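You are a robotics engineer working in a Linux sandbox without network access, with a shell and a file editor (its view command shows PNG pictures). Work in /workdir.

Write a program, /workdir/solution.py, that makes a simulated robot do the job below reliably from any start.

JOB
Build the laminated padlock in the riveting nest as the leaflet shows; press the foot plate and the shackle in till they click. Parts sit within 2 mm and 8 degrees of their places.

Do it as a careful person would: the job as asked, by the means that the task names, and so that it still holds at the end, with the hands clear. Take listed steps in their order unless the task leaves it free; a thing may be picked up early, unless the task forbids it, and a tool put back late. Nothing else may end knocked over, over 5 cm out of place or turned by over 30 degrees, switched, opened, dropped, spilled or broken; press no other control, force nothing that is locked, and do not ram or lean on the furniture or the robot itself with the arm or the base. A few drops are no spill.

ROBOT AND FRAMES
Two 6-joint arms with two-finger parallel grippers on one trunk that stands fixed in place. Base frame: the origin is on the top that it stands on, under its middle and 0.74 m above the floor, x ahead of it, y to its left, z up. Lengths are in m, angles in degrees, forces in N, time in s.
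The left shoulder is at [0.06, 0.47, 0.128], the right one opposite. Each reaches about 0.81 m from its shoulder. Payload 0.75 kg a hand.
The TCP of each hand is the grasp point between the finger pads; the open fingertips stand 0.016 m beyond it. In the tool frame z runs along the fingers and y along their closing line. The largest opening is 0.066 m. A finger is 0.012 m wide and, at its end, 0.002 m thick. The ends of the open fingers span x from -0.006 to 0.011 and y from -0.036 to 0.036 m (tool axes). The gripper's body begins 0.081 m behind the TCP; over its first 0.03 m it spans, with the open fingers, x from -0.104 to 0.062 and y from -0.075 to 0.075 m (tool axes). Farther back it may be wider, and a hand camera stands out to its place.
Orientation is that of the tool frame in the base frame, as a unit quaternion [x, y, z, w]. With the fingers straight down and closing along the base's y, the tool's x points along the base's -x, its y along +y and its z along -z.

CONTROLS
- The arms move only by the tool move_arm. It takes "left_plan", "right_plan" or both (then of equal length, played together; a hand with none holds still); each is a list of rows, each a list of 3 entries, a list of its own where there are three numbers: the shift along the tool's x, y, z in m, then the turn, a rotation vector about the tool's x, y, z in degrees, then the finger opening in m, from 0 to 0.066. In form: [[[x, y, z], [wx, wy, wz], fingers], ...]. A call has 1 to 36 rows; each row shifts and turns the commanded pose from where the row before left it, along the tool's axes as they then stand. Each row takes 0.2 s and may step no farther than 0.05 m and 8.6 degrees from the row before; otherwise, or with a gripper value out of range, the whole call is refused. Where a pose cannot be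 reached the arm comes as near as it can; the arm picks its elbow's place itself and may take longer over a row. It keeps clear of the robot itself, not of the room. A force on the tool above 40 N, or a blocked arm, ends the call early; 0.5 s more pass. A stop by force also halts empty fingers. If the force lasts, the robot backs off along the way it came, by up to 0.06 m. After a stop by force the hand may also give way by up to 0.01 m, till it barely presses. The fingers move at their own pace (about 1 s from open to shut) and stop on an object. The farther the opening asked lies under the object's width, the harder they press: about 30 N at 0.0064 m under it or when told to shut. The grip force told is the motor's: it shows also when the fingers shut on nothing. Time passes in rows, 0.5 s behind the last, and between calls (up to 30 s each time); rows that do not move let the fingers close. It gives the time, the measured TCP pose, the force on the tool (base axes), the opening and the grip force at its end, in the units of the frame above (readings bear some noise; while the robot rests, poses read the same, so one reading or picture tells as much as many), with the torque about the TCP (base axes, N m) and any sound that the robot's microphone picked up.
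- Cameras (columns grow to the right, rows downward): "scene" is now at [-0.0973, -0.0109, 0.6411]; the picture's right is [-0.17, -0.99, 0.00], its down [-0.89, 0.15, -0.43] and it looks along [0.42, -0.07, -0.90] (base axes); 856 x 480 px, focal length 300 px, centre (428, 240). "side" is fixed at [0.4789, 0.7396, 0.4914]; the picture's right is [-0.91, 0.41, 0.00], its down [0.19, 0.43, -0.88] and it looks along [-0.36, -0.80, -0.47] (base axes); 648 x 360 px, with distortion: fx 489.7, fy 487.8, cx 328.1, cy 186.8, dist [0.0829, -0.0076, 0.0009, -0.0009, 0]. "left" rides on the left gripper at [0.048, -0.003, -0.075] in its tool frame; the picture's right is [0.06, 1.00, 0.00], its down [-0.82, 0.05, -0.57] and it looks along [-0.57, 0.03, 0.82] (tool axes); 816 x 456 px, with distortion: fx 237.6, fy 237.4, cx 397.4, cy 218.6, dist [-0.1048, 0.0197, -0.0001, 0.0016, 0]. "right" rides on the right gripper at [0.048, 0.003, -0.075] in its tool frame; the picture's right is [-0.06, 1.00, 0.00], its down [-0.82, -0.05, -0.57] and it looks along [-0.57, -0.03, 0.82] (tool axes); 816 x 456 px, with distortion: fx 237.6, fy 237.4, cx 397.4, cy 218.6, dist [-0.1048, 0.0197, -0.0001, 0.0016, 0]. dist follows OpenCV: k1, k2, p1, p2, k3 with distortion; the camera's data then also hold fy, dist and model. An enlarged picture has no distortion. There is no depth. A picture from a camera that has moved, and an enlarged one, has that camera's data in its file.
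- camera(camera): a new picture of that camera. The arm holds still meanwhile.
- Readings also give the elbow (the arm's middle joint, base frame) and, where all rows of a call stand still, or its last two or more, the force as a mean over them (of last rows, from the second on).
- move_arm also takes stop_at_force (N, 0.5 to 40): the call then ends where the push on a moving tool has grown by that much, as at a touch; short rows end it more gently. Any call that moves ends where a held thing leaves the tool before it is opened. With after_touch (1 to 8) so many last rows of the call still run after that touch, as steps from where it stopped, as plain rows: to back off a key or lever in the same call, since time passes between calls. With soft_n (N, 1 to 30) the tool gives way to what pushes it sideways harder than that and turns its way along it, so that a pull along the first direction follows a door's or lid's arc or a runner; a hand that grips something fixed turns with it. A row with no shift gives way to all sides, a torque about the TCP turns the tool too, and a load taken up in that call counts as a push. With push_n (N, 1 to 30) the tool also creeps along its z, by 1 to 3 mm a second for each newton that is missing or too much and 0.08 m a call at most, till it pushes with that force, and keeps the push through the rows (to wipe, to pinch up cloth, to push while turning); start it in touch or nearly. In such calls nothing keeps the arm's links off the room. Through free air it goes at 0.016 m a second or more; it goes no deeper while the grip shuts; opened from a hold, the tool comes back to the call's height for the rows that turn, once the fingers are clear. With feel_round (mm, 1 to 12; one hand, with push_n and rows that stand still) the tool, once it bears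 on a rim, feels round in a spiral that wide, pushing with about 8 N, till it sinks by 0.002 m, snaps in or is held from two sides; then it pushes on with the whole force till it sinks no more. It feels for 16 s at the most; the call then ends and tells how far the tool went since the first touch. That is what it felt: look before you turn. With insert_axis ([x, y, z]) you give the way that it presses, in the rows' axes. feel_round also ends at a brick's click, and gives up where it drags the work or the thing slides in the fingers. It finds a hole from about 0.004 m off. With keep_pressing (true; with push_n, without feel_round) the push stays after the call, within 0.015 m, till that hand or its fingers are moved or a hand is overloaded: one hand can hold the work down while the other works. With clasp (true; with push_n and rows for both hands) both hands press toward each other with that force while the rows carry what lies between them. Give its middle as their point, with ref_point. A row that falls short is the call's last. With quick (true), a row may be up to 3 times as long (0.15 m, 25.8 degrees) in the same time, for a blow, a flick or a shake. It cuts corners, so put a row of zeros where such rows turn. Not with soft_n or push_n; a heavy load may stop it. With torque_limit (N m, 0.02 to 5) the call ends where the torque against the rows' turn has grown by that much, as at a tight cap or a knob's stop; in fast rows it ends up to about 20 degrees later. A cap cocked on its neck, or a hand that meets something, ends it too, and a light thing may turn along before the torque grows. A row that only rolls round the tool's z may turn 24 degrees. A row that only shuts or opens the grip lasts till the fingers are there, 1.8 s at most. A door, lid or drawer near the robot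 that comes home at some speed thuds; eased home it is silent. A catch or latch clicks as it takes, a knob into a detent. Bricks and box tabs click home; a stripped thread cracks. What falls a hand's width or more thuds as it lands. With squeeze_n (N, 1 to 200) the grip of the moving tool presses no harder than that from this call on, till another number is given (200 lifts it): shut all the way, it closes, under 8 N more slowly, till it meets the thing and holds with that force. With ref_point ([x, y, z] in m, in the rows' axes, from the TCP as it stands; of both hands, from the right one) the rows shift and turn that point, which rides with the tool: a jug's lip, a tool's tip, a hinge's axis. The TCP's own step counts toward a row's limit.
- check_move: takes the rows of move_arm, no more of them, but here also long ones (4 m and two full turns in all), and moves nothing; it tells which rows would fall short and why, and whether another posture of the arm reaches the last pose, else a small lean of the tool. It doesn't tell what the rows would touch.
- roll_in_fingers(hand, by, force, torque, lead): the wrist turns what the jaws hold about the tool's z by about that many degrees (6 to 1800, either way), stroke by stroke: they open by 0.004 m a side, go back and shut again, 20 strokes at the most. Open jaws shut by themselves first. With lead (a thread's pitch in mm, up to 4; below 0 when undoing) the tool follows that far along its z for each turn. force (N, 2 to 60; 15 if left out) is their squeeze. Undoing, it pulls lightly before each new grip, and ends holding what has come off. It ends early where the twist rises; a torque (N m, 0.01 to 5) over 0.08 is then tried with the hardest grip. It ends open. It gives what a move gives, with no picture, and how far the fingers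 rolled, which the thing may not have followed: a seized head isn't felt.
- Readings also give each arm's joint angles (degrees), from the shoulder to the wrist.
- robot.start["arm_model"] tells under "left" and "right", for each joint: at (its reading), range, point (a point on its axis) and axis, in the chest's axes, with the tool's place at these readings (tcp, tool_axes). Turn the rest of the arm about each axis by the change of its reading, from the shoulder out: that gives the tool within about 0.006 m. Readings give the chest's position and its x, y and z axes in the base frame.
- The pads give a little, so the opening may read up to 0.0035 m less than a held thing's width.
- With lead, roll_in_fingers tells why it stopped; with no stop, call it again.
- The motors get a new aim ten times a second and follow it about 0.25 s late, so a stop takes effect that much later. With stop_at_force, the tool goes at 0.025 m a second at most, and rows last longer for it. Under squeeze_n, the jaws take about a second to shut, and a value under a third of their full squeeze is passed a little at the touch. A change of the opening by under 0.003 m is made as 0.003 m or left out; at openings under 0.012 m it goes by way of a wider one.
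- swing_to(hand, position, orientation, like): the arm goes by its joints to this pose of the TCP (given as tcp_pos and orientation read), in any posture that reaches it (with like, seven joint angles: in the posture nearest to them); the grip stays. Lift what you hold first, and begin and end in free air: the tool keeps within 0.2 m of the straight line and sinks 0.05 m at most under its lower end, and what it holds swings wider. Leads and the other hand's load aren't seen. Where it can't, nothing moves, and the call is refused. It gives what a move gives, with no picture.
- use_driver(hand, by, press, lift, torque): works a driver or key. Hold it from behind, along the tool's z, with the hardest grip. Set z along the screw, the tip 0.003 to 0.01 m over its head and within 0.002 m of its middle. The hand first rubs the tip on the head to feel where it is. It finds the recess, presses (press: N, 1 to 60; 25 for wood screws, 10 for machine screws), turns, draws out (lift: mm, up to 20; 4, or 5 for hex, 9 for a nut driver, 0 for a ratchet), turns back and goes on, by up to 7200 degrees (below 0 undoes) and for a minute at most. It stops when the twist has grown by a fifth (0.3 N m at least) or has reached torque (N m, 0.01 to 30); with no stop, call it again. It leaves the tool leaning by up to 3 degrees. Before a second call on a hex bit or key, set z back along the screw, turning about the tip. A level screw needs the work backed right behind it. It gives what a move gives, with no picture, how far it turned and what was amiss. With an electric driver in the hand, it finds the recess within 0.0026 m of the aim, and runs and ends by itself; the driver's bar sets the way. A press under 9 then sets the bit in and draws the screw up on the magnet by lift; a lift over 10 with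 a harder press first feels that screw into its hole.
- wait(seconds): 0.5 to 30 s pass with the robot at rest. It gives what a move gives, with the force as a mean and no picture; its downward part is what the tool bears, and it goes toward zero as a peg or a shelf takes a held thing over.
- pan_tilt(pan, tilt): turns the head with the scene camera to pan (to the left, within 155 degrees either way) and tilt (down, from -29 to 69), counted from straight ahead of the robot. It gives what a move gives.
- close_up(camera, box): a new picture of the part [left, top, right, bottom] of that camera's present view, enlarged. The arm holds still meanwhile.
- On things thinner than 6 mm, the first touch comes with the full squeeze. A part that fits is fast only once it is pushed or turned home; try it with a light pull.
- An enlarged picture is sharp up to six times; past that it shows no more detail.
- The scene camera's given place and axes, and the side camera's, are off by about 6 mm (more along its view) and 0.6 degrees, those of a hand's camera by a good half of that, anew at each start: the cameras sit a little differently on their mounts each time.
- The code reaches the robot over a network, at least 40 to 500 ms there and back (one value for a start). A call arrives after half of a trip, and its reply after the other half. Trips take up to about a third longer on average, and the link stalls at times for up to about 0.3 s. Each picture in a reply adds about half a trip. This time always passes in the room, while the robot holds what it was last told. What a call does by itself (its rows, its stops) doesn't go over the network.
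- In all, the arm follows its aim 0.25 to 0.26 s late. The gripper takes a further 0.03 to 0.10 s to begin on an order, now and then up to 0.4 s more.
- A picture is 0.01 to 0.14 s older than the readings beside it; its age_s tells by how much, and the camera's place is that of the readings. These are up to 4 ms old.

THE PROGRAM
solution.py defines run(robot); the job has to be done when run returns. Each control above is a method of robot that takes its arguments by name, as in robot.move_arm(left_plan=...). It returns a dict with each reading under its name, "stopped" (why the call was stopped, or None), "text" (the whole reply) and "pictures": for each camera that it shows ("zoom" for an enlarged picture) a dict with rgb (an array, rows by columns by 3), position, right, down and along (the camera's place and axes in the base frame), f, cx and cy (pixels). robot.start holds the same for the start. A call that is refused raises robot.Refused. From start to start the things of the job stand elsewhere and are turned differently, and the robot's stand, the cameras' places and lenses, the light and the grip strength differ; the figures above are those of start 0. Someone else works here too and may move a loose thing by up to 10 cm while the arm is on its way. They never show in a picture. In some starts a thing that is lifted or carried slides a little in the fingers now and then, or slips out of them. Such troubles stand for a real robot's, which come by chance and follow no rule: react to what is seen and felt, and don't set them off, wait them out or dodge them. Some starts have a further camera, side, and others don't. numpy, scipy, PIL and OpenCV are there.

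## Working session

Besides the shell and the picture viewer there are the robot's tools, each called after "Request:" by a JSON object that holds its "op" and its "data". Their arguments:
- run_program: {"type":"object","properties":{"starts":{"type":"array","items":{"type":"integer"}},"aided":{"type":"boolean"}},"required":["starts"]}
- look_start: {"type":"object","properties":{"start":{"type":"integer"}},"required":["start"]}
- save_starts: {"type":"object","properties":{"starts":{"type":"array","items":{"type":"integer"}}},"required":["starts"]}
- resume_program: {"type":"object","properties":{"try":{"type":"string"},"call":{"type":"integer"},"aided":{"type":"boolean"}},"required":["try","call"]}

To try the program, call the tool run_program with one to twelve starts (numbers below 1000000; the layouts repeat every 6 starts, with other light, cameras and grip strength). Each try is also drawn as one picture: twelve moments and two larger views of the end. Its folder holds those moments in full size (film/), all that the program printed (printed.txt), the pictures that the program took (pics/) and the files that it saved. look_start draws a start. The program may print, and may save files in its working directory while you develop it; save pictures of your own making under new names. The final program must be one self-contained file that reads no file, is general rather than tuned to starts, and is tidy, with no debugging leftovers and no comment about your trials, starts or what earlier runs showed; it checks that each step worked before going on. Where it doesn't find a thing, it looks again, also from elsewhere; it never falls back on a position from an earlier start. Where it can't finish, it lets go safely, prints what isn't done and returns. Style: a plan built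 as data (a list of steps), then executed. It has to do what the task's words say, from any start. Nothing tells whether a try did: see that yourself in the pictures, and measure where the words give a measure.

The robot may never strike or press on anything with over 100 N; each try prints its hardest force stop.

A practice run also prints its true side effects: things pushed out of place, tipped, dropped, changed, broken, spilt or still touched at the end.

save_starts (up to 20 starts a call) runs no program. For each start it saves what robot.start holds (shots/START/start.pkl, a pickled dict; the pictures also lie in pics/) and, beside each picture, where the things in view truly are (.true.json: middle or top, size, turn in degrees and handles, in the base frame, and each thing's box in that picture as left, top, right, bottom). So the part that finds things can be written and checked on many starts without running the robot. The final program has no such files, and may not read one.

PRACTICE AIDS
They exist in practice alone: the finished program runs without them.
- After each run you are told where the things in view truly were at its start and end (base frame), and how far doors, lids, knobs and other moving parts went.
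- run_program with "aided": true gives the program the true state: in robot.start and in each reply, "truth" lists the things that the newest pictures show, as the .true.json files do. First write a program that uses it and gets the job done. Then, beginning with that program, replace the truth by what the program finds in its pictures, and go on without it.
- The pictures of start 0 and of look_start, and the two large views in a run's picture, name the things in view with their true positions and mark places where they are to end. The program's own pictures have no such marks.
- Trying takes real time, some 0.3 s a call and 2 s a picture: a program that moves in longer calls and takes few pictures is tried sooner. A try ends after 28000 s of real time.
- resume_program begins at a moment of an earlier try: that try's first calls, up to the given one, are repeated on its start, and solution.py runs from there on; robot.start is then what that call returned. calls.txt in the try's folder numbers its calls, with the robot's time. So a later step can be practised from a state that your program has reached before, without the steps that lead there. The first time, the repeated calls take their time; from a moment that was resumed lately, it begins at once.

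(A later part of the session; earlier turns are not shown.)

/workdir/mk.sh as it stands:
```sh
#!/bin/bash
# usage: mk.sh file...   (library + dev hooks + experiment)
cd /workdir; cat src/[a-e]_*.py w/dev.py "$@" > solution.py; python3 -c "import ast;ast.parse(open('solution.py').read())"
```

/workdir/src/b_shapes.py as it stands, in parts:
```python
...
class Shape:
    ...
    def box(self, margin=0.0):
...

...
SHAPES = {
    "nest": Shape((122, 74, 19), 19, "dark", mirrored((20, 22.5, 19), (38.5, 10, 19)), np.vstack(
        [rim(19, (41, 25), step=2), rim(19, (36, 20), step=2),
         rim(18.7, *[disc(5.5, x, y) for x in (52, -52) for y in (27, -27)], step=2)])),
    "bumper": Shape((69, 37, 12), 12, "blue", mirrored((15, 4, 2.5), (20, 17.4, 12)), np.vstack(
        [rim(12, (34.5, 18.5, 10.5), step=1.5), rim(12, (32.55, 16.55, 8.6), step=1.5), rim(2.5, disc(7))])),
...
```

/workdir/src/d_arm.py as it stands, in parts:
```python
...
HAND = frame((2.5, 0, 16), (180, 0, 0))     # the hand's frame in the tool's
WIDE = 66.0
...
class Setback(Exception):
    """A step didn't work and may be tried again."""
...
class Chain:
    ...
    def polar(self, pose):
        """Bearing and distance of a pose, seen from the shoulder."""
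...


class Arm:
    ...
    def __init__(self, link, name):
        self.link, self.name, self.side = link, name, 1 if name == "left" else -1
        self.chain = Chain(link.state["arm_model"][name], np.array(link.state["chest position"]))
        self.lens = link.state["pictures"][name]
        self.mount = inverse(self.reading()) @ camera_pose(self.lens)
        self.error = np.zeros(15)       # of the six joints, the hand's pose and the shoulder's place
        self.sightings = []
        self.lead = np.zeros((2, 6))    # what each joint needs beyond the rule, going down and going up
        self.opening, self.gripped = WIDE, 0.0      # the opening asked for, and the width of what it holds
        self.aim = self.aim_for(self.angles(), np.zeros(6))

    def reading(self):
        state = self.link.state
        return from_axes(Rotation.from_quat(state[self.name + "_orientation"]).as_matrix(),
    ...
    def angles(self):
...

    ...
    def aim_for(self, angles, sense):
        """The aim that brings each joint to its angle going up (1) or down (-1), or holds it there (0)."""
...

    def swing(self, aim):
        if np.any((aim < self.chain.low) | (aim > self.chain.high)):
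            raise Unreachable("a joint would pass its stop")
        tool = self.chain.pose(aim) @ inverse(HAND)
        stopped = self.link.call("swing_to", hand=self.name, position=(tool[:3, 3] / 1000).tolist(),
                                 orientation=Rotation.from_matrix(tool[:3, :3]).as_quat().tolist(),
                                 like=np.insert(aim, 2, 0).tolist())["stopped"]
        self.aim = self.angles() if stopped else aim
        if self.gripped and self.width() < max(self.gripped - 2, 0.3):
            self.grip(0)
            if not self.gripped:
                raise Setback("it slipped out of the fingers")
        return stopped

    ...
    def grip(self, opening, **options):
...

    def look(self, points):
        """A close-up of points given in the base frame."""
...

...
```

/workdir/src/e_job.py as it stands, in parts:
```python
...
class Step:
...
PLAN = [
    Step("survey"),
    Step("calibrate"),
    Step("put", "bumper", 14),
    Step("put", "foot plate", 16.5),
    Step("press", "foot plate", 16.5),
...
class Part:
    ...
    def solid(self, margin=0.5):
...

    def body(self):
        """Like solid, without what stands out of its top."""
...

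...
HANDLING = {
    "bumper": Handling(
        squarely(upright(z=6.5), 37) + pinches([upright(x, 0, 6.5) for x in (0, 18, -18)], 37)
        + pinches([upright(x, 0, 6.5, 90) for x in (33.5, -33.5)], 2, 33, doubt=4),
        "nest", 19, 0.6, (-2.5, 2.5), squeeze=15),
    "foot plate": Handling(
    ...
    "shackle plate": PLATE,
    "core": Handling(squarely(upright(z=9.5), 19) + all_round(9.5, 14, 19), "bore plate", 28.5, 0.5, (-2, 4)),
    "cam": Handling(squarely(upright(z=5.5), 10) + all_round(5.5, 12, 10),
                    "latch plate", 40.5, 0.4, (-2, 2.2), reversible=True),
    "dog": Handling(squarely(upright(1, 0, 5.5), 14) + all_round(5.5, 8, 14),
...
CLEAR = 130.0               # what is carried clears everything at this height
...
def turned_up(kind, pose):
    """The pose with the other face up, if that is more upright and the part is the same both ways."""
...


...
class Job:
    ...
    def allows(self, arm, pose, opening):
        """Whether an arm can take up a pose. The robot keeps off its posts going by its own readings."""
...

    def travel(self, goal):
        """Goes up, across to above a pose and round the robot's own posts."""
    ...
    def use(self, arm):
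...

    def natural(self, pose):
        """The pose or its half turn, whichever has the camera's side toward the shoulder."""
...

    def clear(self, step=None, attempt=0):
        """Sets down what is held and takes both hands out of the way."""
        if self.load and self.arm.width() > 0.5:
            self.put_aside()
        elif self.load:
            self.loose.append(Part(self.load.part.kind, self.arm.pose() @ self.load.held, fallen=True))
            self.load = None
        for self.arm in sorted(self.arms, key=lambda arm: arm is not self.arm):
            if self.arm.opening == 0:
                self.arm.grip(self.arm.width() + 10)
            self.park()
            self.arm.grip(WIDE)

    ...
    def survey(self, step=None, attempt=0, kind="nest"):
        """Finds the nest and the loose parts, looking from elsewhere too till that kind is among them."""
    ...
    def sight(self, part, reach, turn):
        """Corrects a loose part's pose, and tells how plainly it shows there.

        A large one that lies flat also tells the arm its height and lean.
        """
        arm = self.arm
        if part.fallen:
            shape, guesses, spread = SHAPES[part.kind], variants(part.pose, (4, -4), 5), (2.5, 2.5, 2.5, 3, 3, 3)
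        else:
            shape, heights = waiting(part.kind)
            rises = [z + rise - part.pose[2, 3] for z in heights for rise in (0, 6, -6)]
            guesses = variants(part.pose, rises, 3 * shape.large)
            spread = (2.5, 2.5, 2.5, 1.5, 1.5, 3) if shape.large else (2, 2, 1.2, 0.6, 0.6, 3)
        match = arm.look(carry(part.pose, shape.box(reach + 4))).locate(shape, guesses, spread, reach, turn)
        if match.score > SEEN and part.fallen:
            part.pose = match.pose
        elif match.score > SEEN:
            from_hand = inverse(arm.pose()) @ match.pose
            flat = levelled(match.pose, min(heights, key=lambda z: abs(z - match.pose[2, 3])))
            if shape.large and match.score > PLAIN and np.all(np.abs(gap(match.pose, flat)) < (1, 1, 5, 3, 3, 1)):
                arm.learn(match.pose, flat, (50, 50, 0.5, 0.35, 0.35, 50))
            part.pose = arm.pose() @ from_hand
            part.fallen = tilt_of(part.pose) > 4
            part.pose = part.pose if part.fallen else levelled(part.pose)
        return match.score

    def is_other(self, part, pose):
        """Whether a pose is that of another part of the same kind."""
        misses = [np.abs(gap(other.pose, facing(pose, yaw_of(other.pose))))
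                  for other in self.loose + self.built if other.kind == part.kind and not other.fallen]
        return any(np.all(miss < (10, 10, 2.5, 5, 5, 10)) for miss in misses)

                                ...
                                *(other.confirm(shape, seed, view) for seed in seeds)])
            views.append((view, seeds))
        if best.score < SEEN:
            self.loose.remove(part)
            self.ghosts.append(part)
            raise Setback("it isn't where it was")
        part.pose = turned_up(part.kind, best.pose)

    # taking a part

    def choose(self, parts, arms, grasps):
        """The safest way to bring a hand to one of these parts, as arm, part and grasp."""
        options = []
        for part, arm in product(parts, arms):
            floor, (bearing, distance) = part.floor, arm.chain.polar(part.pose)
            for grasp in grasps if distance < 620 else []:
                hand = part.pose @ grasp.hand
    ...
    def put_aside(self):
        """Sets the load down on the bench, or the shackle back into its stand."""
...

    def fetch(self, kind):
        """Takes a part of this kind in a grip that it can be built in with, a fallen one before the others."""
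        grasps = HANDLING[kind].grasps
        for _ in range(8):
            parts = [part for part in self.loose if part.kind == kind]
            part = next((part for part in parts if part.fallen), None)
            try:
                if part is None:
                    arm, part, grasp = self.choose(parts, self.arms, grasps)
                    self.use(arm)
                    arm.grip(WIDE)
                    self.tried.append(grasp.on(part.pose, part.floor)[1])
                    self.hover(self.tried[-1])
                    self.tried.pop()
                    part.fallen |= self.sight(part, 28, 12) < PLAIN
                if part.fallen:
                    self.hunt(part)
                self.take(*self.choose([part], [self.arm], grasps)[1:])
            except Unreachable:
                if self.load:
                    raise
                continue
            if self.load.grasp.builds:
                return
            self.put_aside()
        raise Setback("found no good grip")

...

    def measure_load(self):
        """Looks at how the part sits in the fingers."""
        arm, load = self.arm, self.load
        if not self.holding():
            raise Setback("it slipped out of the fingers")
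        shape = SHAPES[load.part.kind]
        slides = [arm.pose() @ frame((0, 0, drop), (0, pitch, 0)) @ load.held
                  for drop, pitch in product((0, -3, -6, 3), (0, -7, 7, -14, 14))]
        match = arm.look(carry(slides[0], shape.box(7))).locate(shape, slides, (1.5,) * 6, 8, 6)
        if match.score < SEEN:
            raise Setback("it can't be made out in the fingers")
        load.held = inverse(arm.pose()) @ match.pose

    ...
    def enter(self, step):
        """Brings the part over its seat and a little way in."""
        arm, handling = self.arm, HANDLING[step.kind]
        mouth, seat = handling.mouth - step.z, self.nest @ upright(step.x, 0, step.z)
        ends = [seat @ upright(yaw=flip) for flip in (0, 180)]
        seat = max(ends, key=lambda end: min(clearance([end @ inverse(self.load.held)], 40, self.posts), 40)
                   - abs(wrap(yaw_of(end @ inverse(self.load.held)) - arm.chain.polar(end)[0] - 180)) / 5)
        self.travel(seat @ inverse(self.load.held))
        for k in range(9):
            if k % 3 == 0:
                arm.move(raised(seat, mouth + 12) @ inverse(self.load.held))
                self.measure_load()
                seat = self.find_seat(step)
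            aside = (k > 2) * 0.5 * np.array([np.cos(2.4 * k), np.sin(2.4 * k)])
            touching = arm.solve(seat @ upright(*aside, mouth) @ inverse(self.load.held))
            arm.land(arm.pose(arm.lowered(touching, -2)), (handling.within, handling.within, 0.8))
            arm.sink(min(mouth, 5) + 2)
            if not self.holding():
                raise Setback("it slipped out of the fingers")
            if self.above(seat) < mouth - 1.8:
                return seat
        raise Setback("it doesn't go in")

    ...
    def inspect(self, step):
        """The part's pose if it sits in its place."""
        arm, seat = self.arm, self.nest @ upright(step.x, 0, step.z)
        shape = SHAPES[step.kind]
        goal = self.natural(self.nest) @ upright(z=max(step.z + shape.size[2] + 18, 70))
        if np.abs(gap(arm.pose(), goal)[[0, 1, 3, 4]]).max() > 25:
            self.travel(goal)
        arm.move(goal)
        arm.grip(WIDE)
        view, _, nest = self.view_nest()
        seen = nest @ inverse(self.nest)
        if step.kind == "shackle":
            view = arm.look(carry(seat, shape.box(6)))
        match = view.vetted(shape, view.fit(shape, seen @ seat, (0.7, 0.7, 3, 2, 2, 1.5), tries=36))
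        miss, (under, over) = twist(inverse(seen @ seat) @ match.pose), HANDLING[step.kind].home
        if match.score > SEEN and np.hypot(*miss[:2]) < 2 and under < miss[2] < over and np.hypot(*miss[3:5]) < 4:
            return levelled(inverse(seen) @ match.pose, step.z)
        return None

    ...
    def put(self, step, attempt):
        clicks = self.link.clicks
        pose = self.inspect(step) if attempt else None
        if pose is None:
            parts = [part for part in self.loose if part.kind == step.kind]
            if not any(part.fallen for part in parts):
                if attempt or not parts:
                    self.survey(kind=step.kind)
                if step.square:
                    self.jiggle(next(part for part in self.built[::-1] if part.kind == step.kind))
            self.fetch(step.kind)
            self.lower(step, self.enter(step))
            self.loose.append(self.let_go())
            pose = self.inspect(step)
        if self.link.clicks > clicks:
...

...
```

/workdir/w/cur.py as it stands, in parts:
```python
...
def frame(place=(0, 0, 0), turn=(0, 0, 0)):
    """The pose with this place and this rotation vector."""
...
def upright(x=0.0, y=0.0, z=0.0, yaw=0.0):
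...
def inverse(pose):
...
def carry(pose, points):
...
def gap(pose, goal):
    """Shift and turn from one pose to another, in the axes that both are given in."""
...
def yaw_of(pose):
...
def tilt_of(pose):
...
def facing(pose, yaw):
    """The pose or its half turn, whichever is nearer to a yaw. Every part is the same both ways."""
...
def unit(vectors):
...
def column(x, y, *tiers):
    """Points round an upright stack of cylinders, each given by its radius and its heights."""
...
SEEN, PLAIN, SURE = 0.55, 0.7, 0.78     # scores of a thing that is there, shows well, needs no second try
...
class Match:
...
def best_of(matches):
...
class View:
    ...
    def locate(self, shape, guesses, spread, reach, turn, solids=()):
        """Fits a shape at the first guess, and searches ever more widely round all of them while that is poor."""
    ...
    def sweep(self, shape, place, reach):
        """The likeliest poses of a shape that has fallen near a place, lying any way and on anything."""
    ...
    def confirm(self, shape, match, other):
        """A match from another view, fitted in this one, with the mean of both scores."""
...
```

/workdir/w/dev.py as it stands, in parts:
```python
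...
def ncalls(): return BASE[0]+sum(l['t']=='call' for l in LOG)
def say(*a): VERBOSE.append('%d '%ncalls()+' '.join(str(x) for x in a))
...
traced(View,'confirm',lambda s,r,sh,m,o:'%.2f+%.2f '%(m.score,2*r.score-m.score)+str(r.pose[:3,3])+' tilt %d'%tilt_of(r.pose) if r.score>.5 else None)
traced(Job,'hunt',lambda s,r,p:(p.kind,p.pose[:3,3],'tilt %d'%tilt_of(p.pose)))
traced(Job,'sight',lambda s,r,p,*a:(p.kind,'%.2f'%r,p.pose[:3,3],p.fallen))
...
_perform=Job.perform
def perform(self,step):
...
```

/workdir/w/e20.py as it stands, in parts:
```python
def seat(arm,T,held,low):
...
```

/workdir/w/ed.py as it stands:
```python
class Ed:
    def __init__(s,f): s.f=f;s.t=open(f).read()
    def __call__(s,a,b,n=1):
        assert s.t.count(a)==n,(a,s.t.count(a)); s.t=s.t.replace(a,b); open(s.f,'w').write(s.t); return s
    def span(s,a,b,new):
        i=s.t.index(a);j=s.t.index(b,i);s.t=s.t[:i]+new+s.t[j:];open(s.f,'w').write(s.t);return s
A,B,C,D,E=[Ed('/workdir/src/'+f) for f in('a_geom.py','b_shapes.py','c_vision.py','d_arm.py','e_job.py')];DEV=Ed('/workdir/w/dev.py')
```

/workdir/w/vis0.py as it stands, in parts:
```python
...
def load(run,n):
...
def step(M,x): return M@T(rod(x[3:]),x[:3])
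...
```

View /workdir/w/m.png

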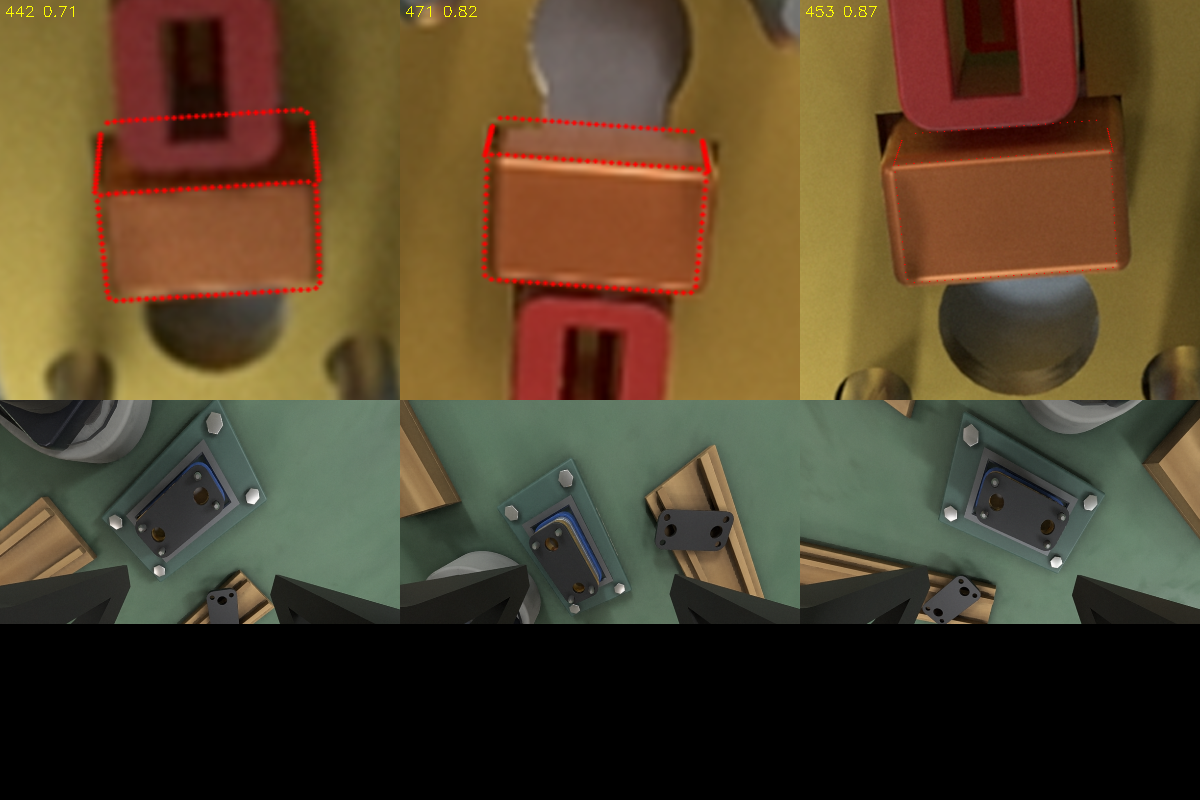

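```bash
cd /workdir/w && python3 - <<'EOF'
from ed import *
E('"latch plate", 40.5, 0.4, (-2, 2.2), reversible=True','"latch plate", 40.5, 0.4, (-5, 3.7), reversible=True',2)
E('"bore plate", 28.5, 0.5, (-2, 4))','"bore plate", 28.5, 0.5, (-4, 4.5))')
D('''        self.aim = self.aim_for(self.angles(), np.zeros(6))

    def reading''','''        self.aim = self.aim_for(self.angles(), np.zeros(6))
        self.origin = self.pose()       # where its last swing began

    def reading''')
D('''        tool = self.chain.pose(aim) @ inverse(HAND)
        stopped''','''        tool, self.origin = self.chain.pose(aim) @ inverse(HAND), self.pose()
        stopped''')
E('''            self.loose.append(Part(self.load.part.kind, self.arm.pose() @ self.load.held, fallen=True))
            self.load = None
''','''            back = gap(self.arm.pose(), self.arm.origin)[:3]
            lost = frame(unit(back) * min(np.linalg.norm(back) / 2, 45)) @ self.arm.pose() @ self.load.held
            self.loose.append(Part(self.load.part.kind, lost, fallen=True))
            self.load = None
''')
E.span("    def is_other(self","    # taking a part",'''    def look_round(self, points):
        """A close-up of these points, with what is fixed near them as solids."""
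        view, middle = self.arm.look(points), points.mean(axis=0)[:2]
        view.solids += [solid for solid in self.rests + [part.body() for part in self.built]
                        if np.linalg.norm(solid[:, :2] - middle, axis=1).min() < 120]
        return view

    def hunt(self, part, seat):
        """Finds a fallen part near where it was last, in pictures from two sides or more."""
        shape, place = SHAPES[part.kind], carry(part.pose, (0, 0, SHAPES[part.kind].level))[:2]
        others = [other.pose for other in self.loose + self.built if other.kind == part.kind and not other.fallen]

        def astray(matches):
            """Those that are neither in the seat nor where another of its kind belongs."""
            matches = [Match(turned_up(part.kind, match.pose), match.score) for match in matches]
            return [match for match in matches if not any(
                np.all(np.abs(gap(pose, facing(match.pose, yaw_of(pose)))) < (7, 7, 2.7, 6, 6, 10))
                for pose in [seat, *others])]

        self.use(min(self.arms, key=lambda arm: arm.chain.polar(part.pose)[1] - 50 * (arm is self.arm)))
        arm, views, best = self.arm, [], Match(part.pose, 0.0)
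        arm.grip(WIDE)
        over = upright(*place, 0, arm.chain.polar(part.pose)[0] + 180)
        for (lean, back), yaw in product(((0, 45), (0, 0), (-20, 0)), (40, -40, 100, -100)):
            hand = over @ upright(yaw=yaw) @ frame((back, 0, 0), (0, lean, 0)) @ upright(z=CLEAR + 10)
            if best.score > PLAIN or len(views) > 3 or not self.allows(arm, hand, WIDE):
                continue
            self.travel(hand)
            view = self.look_round(carry(over, column(0, 0, (70 + shape.size[0] / 2, 0, 30))))
            seeds = astray([view.locate(shape, [part.pose], (3,) * 6, 5, 3), *view.sweep(shape, place, 70)])[:6]
            for other, other_seeds in views:
                best = best_of([best, *astray(view.confirm(shape, seed, other) for seed in other_seeds),
                                *astray(other.confirm(shape, seed, view) for seed in seeds)])
            views.append((view, seeds))
        if best.score < SEEN:
            self.loose.remove(part)
            self.ghosts.append(part)
            raise Setback("it isn't where it was")
        part.pose = best.pose

''')
E("match = arm.look(carry(part.pose, shape.box(reach + 4))).locate(shape, guesses, spread, reach, turn)",
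"""view = (self.look_round if part.fallen else arm.look)(carry(part.pose, shape.box(reach + 4)))
        match = view.locate(shape, guesses, spread, reach, turn)""")
E('''    def fetch(self, kind):
        """Takes a part of this kind in a grip that it can be built in with, a fallen one before the others."""
        grasps = HANDLING[kind].grasps
''','''    def fetch(self, step):
        """Takes a part in a grip that it can be built in with, a fallen one before the others."""
        grasps = HANDLING[step.kind].grasps
''')
E("            parts = [part for part in self.loose if part.kind == kind]\n            part = next","            parts = [part for part in self.loose if part.kind == step.kind]\n            part = next")
E("self.hunt(part)","self.hunt(part, self.seat(step))")
E("self.fetch(step.kind)","self.fetch(step)")
E("    def measure_load(self):",'''    def seat(self, step):
        return self.nest @ upright(step.x, 0, step.z)

    def measure_load(self):''')
E("handling.mouth - step.z, self.nest @ upright(step.x, 0, step.z)","handling.mouth - step.z, self.seat(step)")
E("arm, seat = self.arm, self.nest @ upright(step.x, 0, step.z)","arm, seat = self.arm, self.seat(step)")
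DEV("lambda s,r,p:(p.kind,p.pose[:3,3],'tilt","lambda s,r,p,seat:(p.kind,p.pose[:3,3],'tilt")
EOF
cat > x40.py <<'EOF'

# drop drill
DRILLS=[['dog','bore plate','core','cam','foot plate'],['cam','latch plate','dog','shackle','core'],['core','shackle plate','bumper','dog','latch plate']]
def drill(self,step,attempt):
    if not DROPPED:
        self.fetch(step);arm=self.arm
        for _ in range(50):
            x,y=RNG.uniform(110,260),arm.side*RNG.uniform(20,280)
            goal=upright(x,y,CLEAR,arm.chain.polar(upright(x,y))[0]+180+RNG.uniform(-90,90))@frame(turn=(RNG.uniform(-25,25),RNG.uniform(-35,35),0))
            if self.allows(arm,goal,WIDE): break
        self.travel(goal);arm.grip(WIDE);arm.opening=0;arm.grip(0);DROPPED.append(1);arm.origin=arm.pose();say('DROP',step.kind,goal[:3,3],tilt_of(goal))
        raise Setback('dropped')
    if not any(p.fallen for p in self.loose if p.kind==step.kind): self.survey(kind=step.kind)
    self.fetch(step);self.travel(self.natural(self.nest)@inverse(self.load.held)@upright(z=100));self.measure_load();self.put_aside()
Job.drill=drill
def _run(robot):
    global RNG,DROPPED
    job=Job(robot);job.perform(PLAN[0]);job.perform(PLAN[1])
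    seed=int(abs(robot.start['pictures']['scene']['position'][0])*1e5)+int(abs(robot.start['pictures']['left']['position'][1])*1e5);RNG=np.random.default_rng(seed)
    for kind in DRILLS[seed%3]:
        DROPPED=[];z=next(s for s in PLAN if s.kind==kind);n=ncalls();say('DRILL',kind)
        try: _perform(job,Step('drill',kind,z.z,z.x));r='ok'
        except Setback: r='FAILED';job.load=None;job.loose=[p for p in job.loose if not p.fallen];job.clear()
        job.tried=[];print('==',kind,r,n,ncalls());say('RESULT',kind,r)
EOF
cd ..; ./mk.sh w/x40.py
```

```text
(no output)
```

Request:
{"op": "run_program", "data": {"starts": [0,1,2,3,4,5]}}

```text
start 0: the program ran to its end; ended at 2957 s after 827 calls; force stops 0; side effects: pad cam on the floor; picture: runs/036_start0/film.png
truly, at the start (base frame, m): padlock bumper middle [0.198, 0.227, 0.006], turned 78.0 degrees; bore plate middle [0.025, -0.305, 0.02], turned 175.0 degrees; bore plate middle [0.034, -0.244, 0.02], turned 170.0 degrees; bore plate middle [0.043, -0.182, 0.02], turned 173.0 degrees; bore plate middle [0.052, -0.121, 0.02], turned 169.0 degrees; latch plate middle [0.26, -0.254, 0.02], turned -167.0 degrees; latch plate middle [0.25, -0.193, 0.02], turned -172.0 degrees; latch plate middle [0.24, -0.132, 0.02], turned -169.0 degrees; shackle plate middle [0.229, -0.071, 0.02], turned -173.0 degrees; shackle plate middle [0.219, -0.01, 0.02], turned -167.0 degrees; padlock core middle [0.198, 0.064, 0.011], turned 108.0 degrees; padlock cam middle [0.106, 0.221, 0.006], turned 103.0 degrees; locking dog middle [0.159, 0.305, 0.006], turned 73.0 degrees; locking dog middle [0.028, 0.297, 0.006], turned 61.0 degrees; riveted foot plate middle [0.304, 0.237, 0.022], turned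 111.0 degrees; padlock shackle middle [0.025, 0.144, 0.043], turned 77.0 degrees
truly, at the end (base frame, m): padlock bumper middle [0.205, 0.224, 0.006], turned 79.0 degrees; bore plate middle [0.025, -0.305, 0.02], turned 175.0 degrees; bore plate middle [0.171, -0.324, 0.002], turned 59.0 degrees; bore plate middle [0.043, -0.182, 0.02], turned 173.0 degrees; bore plate middle [0.052, -0.121, 0.02], turned 169.0 degrees; latch plate middle [0.26, -0.254, 0.02], turned -167.0 degrees; latch plate middle [0.25, -0.193, 0.02], turned -172.0 degrees; latch plate middle [0.24, -0.132, 0.02], turned -169.0 degrees; shackle plate middle [0.229, -0.071, 0.02], turned -173.0 degrees; shackle plate middle [0.219, -0.01, 0.02], turned -167.0 degrees; padlock core middle [0.224, 0.318, 0.011], turned -31.0 degrees; padlock cam middle [0.843, 0.903, -0.734], turned -19.0 degrees; locking dog middle [0.164, 0.32, 0.006], turned 119.0 degrees; locking dog middle [0.244, 0.136, 0.006], turned -32.0 degrees; riveted foot plate middle [0.284, 0.258, 0.022], turned -121.0 degrees; padlock shackle middle [0.025, 0.144, 0.043], turned 77.0 degrees
drill dog: dropped
drill dog: the fingers don't get down beside it
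drill dog: it can't be made out from close by
== dog ok 30 152
drill bore plate: dropped
drill bore plate: a joint would pass its stop
drill bore plate: a joint would pass its stop
drill bore plate: a joint would pass its stop
drill bore plate: a joint would pass its stop
drill bore plate: a joint would pass its stop
drill bore plate: it can't be made out from close by
drill bore plate: a joint would pass its stop
== bore plate FAILED 152 396
drill core: dropped
drill core: it can't be made out from close by
drill core: it can't be made out from close by
== core ok 396 525
drill cam: dropped
drill cam: it isn't where it was
drill cam: no cam in sight
drill cam: it isn't where it was
drill cam: no cam in sight
drill cam: it isn't where it was
drill cam: no cam in sight
drill cam: it isn't where it was
== cam FAILED 525 732
drill foot plate: dropped
drill foot plate: it can't be made out from close by
== foot plate ok 732 827

start 1: the program ran to its end; ended at 3021 s after 796 calls; force stops 0; side effects: none; picture: runs/036_start1/film.png
truly, at the start (base frame, m): padlock bumper middle [0.308, 0.133, 0.006], turned 97.0 degrees; bore plate middle [0.099, -0.313, 0.02], turned -151.0 degrees; bore plate middle [0.072, -0.258, 0.02], turned -156.0 degrees; bore plate middle [0.045, -0.202, 0.02], turned -153.0 degrees; bore plate middle [0.018, -0.146, 0.02], turned -157.0 degrees; latch plate middle [0.214, -0.29, 0.02], turned -172.0 degrees; latch plate middle [0.209, -0.228, 0.02], turned -177.0 degrees; latch plate middle [0.203, -0.166, 0.02], turned -174.0 degrees; shackle plate middle [0.198, -0.105, 0.02], turned -178.0 degrees; shackle plate middle [0.193, -0.043, 0.02], turned -172.0 degrees; padlock core middle [0.09, 0.154, 0.011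], turned 92.0 degrees; padlock cam middle [0.212, 0.156, 0.006], turned 120.0 degrees; locking dog middle [0.078, 0.263, 0.006], turned 59.0 degrees; locking dog middle [0.193, 0.227, 0.006], turned 75.0 degrees; riveted foot plate middle [0.15, 0.253, 0.022], turned 87.0 degrees; padlock shackle middle [-0.002, 0.246, 0.043], turned 111.0 degrees
truly, at the end (base frame, m): 
drill core: dropped
drill core: it can't be made out from close by
drill core: it can't be made out from close by
drill core: it can't be made out from close by
drill core: it can't be made out from close by
drill core: it can't be made out from close by
drill core: it can't be made out from close by
drill core: it can't be made out from close by
== core FAILED 30 252
drill shackle plate: dropped
drill shackle plate: it can't be made out from close by
drill shackle plate: a joint would pass its stop
drill shackle plate: a joint would pass its stop
drill shackle plate: a joint would pass its stop
drill shackle plate: a joint would pass its stop
drill shackle plate: a joint would pass its stop
drill shackle plate: a joint would pass its stop
== shackle plate FAILED 252 605
drill bumper: dropped
drill bumper: a joint would pass its stop
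== bumper ok 605 689
drill dog: dropped
== dog ok 689 744
drill latch plate: dropped
== latch plate ok 744 796

start 2: the program ran to its end; ended at 2203 s after 573 calls; force stops 0; side effects: none; picture: runs/036_start2/film.png
truly, at the start (base frame, m): padlock bumper middle [0.133, 0.219, 0.006], turned 98.0 degrees; bore plate middle [0.064, -0.29, 0.02], turned -175.0 degrees; bore plate middle [0.062, -0.228, 0.02], turned 180.0 degrees; bore plate middle [0.06, -0.166, 0.02], turned -177.0 degrees; bore plate middle [0.058, -0.104, 0.02], turned 179.0 degrees; latch plate middle [0.297, -0.214, 0.02], turned -168.0 degrees; latch plate middle [0.287, -0.152, 0.02], turned -173.0 degrees; latch plate middle [0.277, -0.091, 0.02], turned -170.0 degrees; shackle plate middle [0.267, -0.03, 0.02], turned -174.0 degrees; shackle plate middle [0.257, 0.031, 0.02], turned -168.0 degrees; padlock core middle [0.26, 0.101, 0.011], turned 120.0 degrees; padlock cam middle [0.259, 0.23, 0.006], turned 105.0 degrees; locking dog middle [0.178, 0.323, 0.006], turned 46.0 degrees; locking dog middle [0.258, 0.306, 0.006], turned 121.0 degrees; riveted foot plate middle [0.345, 0.295, 0.022], turned 101.0 degrees; padlock shackle middle [0.003, 0.201, 0.043], turned 74.0 degrees
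truly, at the end (base frame, m): padlock bumper middle [0.133, 0.219, 0.006], turned 98.0 degrees; bore plate middle [0.186, -0.259, 0.002], turned 59.0 degrees; bore plate middle [0.062, -0.228, 0.02], turned 180.0 degrees; bore plate middle [0.06, -0.166, 0.02], turned -177.0 degrees; bore plate middle [0.058, -0.104, 0.02], turned 179.0 degrees; latch plate middle [0.297, -0.214, 0.02], turned -168.0 degrees; latch plate middle [0.287, -0.153, 0.02], turned -173.0 degrees; latch plate middle [0.277, -0.091, 0.02], turned -170.0 degrees; shackle plate middle [0.267, -0.03, 0.02], turned -174.0 degrees; shackle plate middle [0.257, 0.031, 0.02], turned -168.0 degrees; padlock core middle [0.223, 0.085, 0.007], turned 175.0 degrees; padlock cam middle [0.227, 0.243, 0.006], turned 119.0 degrees; locking dog middle [0.178, 0.323, 0.006], turned 46.0 degrees; locking dog middle [0.099, -0.209, 0.006], turned -16.0 degrees; riveted foot plate middle [0.285, 0.303, 0.022], turned -151.0 degrees; padlock shackle middle [0.003, 0.201, 0.043], turned 74.0 degrees
drill dog: dropped
drill dog: the fingers don't get down beside it
drill dog: it can't be made out from close by
drill dog: the fingers didn't close on it
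drill dog: it found no way there; nothing moved
drill dog: it found no way there; nothing moved
drill dog: it found no way there; nothing moved
drill dog: it found no way there; nothing moved
== dog FAILED 30 192
drill bore plate: dropped
== bore plate ok 192 243
drill core: dropped
drill core: it can't be made out from close by
drill core: it can't be made out from close by
drill core: it can't be made out from close by
drill core: it can't be made out from close by
drill core: it can't be made out from close by
drill core: it can't be made out from close by
drill core: it can't be made out from close by
== core FAILED 243 399
drill cam: dropped
drill cam: it can't be made out from close by
== cam ok 399 470
STOPPED 485 stopped (left hand): the held thing left the tool; the commanded pose is now the measured one
drill foot plate: it slipped out of the fingers
drill foot plate: dropped
== foot plate ok 470 569

start 3: the program ran to its end; ended at 3061 s after 751 calls; force stops 0; side effects: none; picture: runs/036_start3/film.png
truly, at the start (base frame, m): padlock bumper middle [0.082, -0.101, 0.006], turned -102.0 degrees; bore plate middle [0.325, 0.225, 0.02], turned -2.0 degrees; bore plate middle [0.32, 0.164, 0.02], turned -7.0 degrees; bore plate middle [0.315, 0.102, 0.02], turned -4.0 degrees; bore plate middle [0.31, 0.04, 0.02], turned -8.0 degrees; latch plate middle [0.072, 0.332, 0.02], turned 0.0 degrees; latch plate middle [0.069, 0.27, 0.02], turned -5.0 degrees; latch plate middle [0.066, 0.208, 0.02], turned -2.0 degrees; shackle plate middle [0.063, 0.146, 0.02], turned -6.0 degrees; shackle plate middle [0.06, 0.084, 0.02], turned 0.0 degrees; padlock core middle [0.234, -0.131, 0.011], turned -106.0 degrees; padlock cam middle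 [0.272, -0.147, 0.006], turned -55.0 degrees; locking dog middle [0.114, -0.248, 0.006], turned -97.0 degrees; locking dog middle [0.155, -0.39, 0.006], turned -50.0 degrees; riveted foot plate middle [0.097, -0.315, 0.022], turned -62.0 degrees; padlock shackle middle [0.265, -0.286, 0.043], turned -112.0 degrees
truly, at the end (base frame, m): 
drill cam: dropped
drill cam: it isn't where it was
== cam ok 30 105
drill latch plate: dropped
drill latch plate: the fingers didn't close on it
drill latch plate: the fingers don't get down beside it
drill latch plate: the fingers don't get down beside it
drill latch plate: the fingers didn't close on it
STOPPED 277 stopped (left hand): the held thing left the tool; the commanded pose is now the measured one
drill latch plate: it slipped out of the fingers
== latch plate ok 105 309
drill dog: dropped
drill dog: it can't be made out from close by
drill dog: it can't be made out from close by
drill dog: the fingers don't get down beside it
drill dog: it found no way there; nothing moved
drill dog: it found no way there; nothing moved
drill dog: it found no way there; nothing moved
drill dog: it found no way there; nothing moved
== dog FAILED 309 417
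drill shackle: dropped
drill shackle: it is out of reach
drill shackle: it is out of reach
drill shackle: it is out of reach
drill shackle: it is out of reach
drill shackle: it is out of reach
drill shackle: it is out of reach
drill shackle: it is out of reach
== shackle FAILED 417 528
drill core: dropped
drill core: it isn't where it was
drill core: no core in sight
drill core: it isn't where it was
drill core: no core in sight
drill core: it isn't where it was
drill core: no core in sight
drill core: it can't be made out from close by
== core FAILED 528 747

start 4: the program ran to its end; ended at 2304 s after 619 calls; force stops 0; side effects: none; picture: runs/036_start4/film.png
truly, at the start (base frame, m): padlock bumper middle [0.178, 0.21, 0.006], turned 103.0 degrees; bore plate middle [0.093, -0.311, 0.02], turned -143.0 degrees; bore plate middle [0.059, -0.26, 0.02], turned -148.0 degrees; bore plate middle [0.024, -0.208, 0.02], turned -145.0 degrees; bore plate middle [-0.01, -0.157, 0.02], turned -149.0 degrees; latch plate middle [0.192, -0.344, 0.02], turned 162.0 degrees; latch plate middle [0.215, -0.286, 0.02], turned 157.0 degrees; latch plate middle [0.238, -0.228, 0.02], turned 160.0 degrees; shackle plate middle [0.26, -0.171, 0.02], turned 156.0 degrees; shackle plate middle [0.283, -0.113, 0.02], turned 162.0 degrees; padlock core middle [0.108, 0.18, 0.011], turned 121.0 degrees; padlock cam middle [0.066, 0.113, 0.006], turned 118.0 degrees; locking dog middle [0.049, 0.288, 0.006], turned 70.0 degrees; locking dog middle [-0.013, 0.369, 0.006], turned 106.0 degrees; riveted foot plate middle [0.227, 0.299, 0.022], turned 87.0 degrees; padlock shackle middle [0.018, 0.197, 0.043], turned 76.0 degrees
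truly, at the end (base frame, m): 
drill dog: dropped
== dog ok 30 117
drill bore plate: dropped
drill bore plate: it can't be made out from close by
drill bore plate: it can't be made out from close by
STOPPED 225 stopped (right hand): the held thing left the tool; the commanded pose is now the measured one
drill bore plate: it slipped out of the fingers
STOPPED 253 stopped (right hand): the held thing left the tool; the commanded pose is now the measured one
drill bore plate: it slipped out of the fingers
STOPPED 299 stopped (right hand): the held thing left the tool; the commanded pose is now the measured one
drill bore plate: it slipped out of the fingers
== bore plate ok 117 333
drill core: dropped
drill core: it isn't where it was
drill core: no core in sight
drill core: it isn't where it was
drill core: no core in sight
drill core: it isn't where it was
drill core: no core in sight
drill core: it isn't where it was
== core FAILED 333 539
drill cam: dropped
drill cam: it isn't where it was
drill cam: the fingers didn't close on it
drill cam: a joint would pass its stop
drill cam: a joint would pass its stop
drill cam: a joint would pass its stop
drill cam: a joint would pass its stop
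drill cam: a joint would pass its stop
   ~~~~~~~~^^^^^^^^^^^^^^^^^^^^^^^^^^^^^^^^^^^^^^^^^^^^^^^
  File "solution.py", line 699, in move
    self.go(self.solve(goal), free)
    ~~~~~~~^^^^^^^^^^^^^^^^^^^^^^^^
  File "solution.py", line 1513, in go
    _go(self,angles,free)
    ~~~^^^^^^^^^^^^^^^^^^
  File "solution.py", line 693, in go
    stopped = self.swing(self.aim_for(angles, sense))
  File "solution.py", line 677, in swing
    raise Unreachable("a joint would pass its stop")
<run_path>.Unreachable: a joint would pass its stop

start 5: the program ran to its end; ended at 1393 s after 482 calls; force stops 0; side effects: none; picture: runs/036_start5/film.png
truly, at the start (base frame, m): padlock bumper middle [0.299, 0.078, 0.006], turned 116.0 degrees; bore plate middle [0.014, -0.298, 0.02], turned 176.0 degrees; bore plate middle [0.021, -0.237, 0.02], turned 171.0 degrees; bore plate middle [0.028, -0.175, 0.02], turned 174.0 degrees; bore plate middle [0.036, -0.114, 0.02], turned 170.0 degrees; latch plate middle [0.29, -0.409, 0.02], turned -162.0 degrees; latch plate middle [0.274, -0.349, 0.02], turned -167.0 degrees; latch plate middle [0.258, -0.289, 0.02], turned -164.0 degrees; shackle plate middle [0.242, -0.229, 0.02], turned -168.0 degrees; shackle plate middle [0.227, -0.169, 0.02], turned -162.0 degrees; padlock core middle [-0.008, 0.168, 0.011], turned 61.0 degrees; padlock cam middle [0.21, 0.226, 0.006], turned 115.0 degrees; locking dog middle [0.151, 0.258, 0.006], turned 72.0 degrees; locking dog middle [-0.024, 0.249, 0.006], turned 114.0 degrees; riveted foot plate middle [0.278, 0.182, 0.022], turned 70.0 degrees; padlock shackle middle [0.047, 0.278, 0.043], turned 96.0 degrees
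truly, at the end (base frame, m): padlock bumper middle [0.26, 0.294, 0.006], turned 149.0 degrees; bore plate middle [0.014, -0.298, 0.02], turned 176.0 degrees; bore plate middle [0.021, -0.237, 0.02], turned 171.0 degrees; bore plate middle [0.028, -0.175, 0.02], turned 174.0 degrees; bore plate middle [0.036, -0.114, 0.02], turned 170.0 degrees; latch plate middle [0.138, -0.166, 0.002], turned -91.0 degrees; latch plate middle [0.274, -0.349, 0.02], turned -167.0 degrees; latch plate middle [0.258, -0.289, 0.02], turned -164.0 degrees; shackle plate middle [0.135, -0.306, 0.002], turned -120.0 degrees; shackle plate middle [0.227, -0.169, 0.02], turned -162.0 degrees; padlock core middle [0.298, 0.34, 0.007], turned -22.0 degrees; padlock cam middle [0.21, 0.226, 0.006], turned 115.0 degrees; locking dog middle [0.161, -0.221, 0.004], turned 56.0 degrees; locking dog middle [-0.024, 0.249, 0.006], turned 114.0 degrees; riveted foot plate middle [0.278, 0.182, 0.022], turned 70.0 degrees; padlock shackle middle [0.047, 0.278, 0.043], turned 96.0 degrees
drill core: dropped
drill core: it can't be made out from close by
drill core: it can't be made out from close by
drill core: it can't be made out from close by
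drill core: it can't be made out from close by
drill core: it can't be made out from close by
drill core: it can't be made out from close by
drill core: it can't be made out from close by
== core FAILED 30 179
drill shackle plate: dropped
== shackle plate ok 179 253
drill bumper: it can't be made out from close by
drill bumper: dropped
== bumper ok 253 323
drill dog: dropped
drill dog: the fingers don't get down beside it
== dog ok 323 427
drill latch plate: dropped
== latch plate ok 427 482
```

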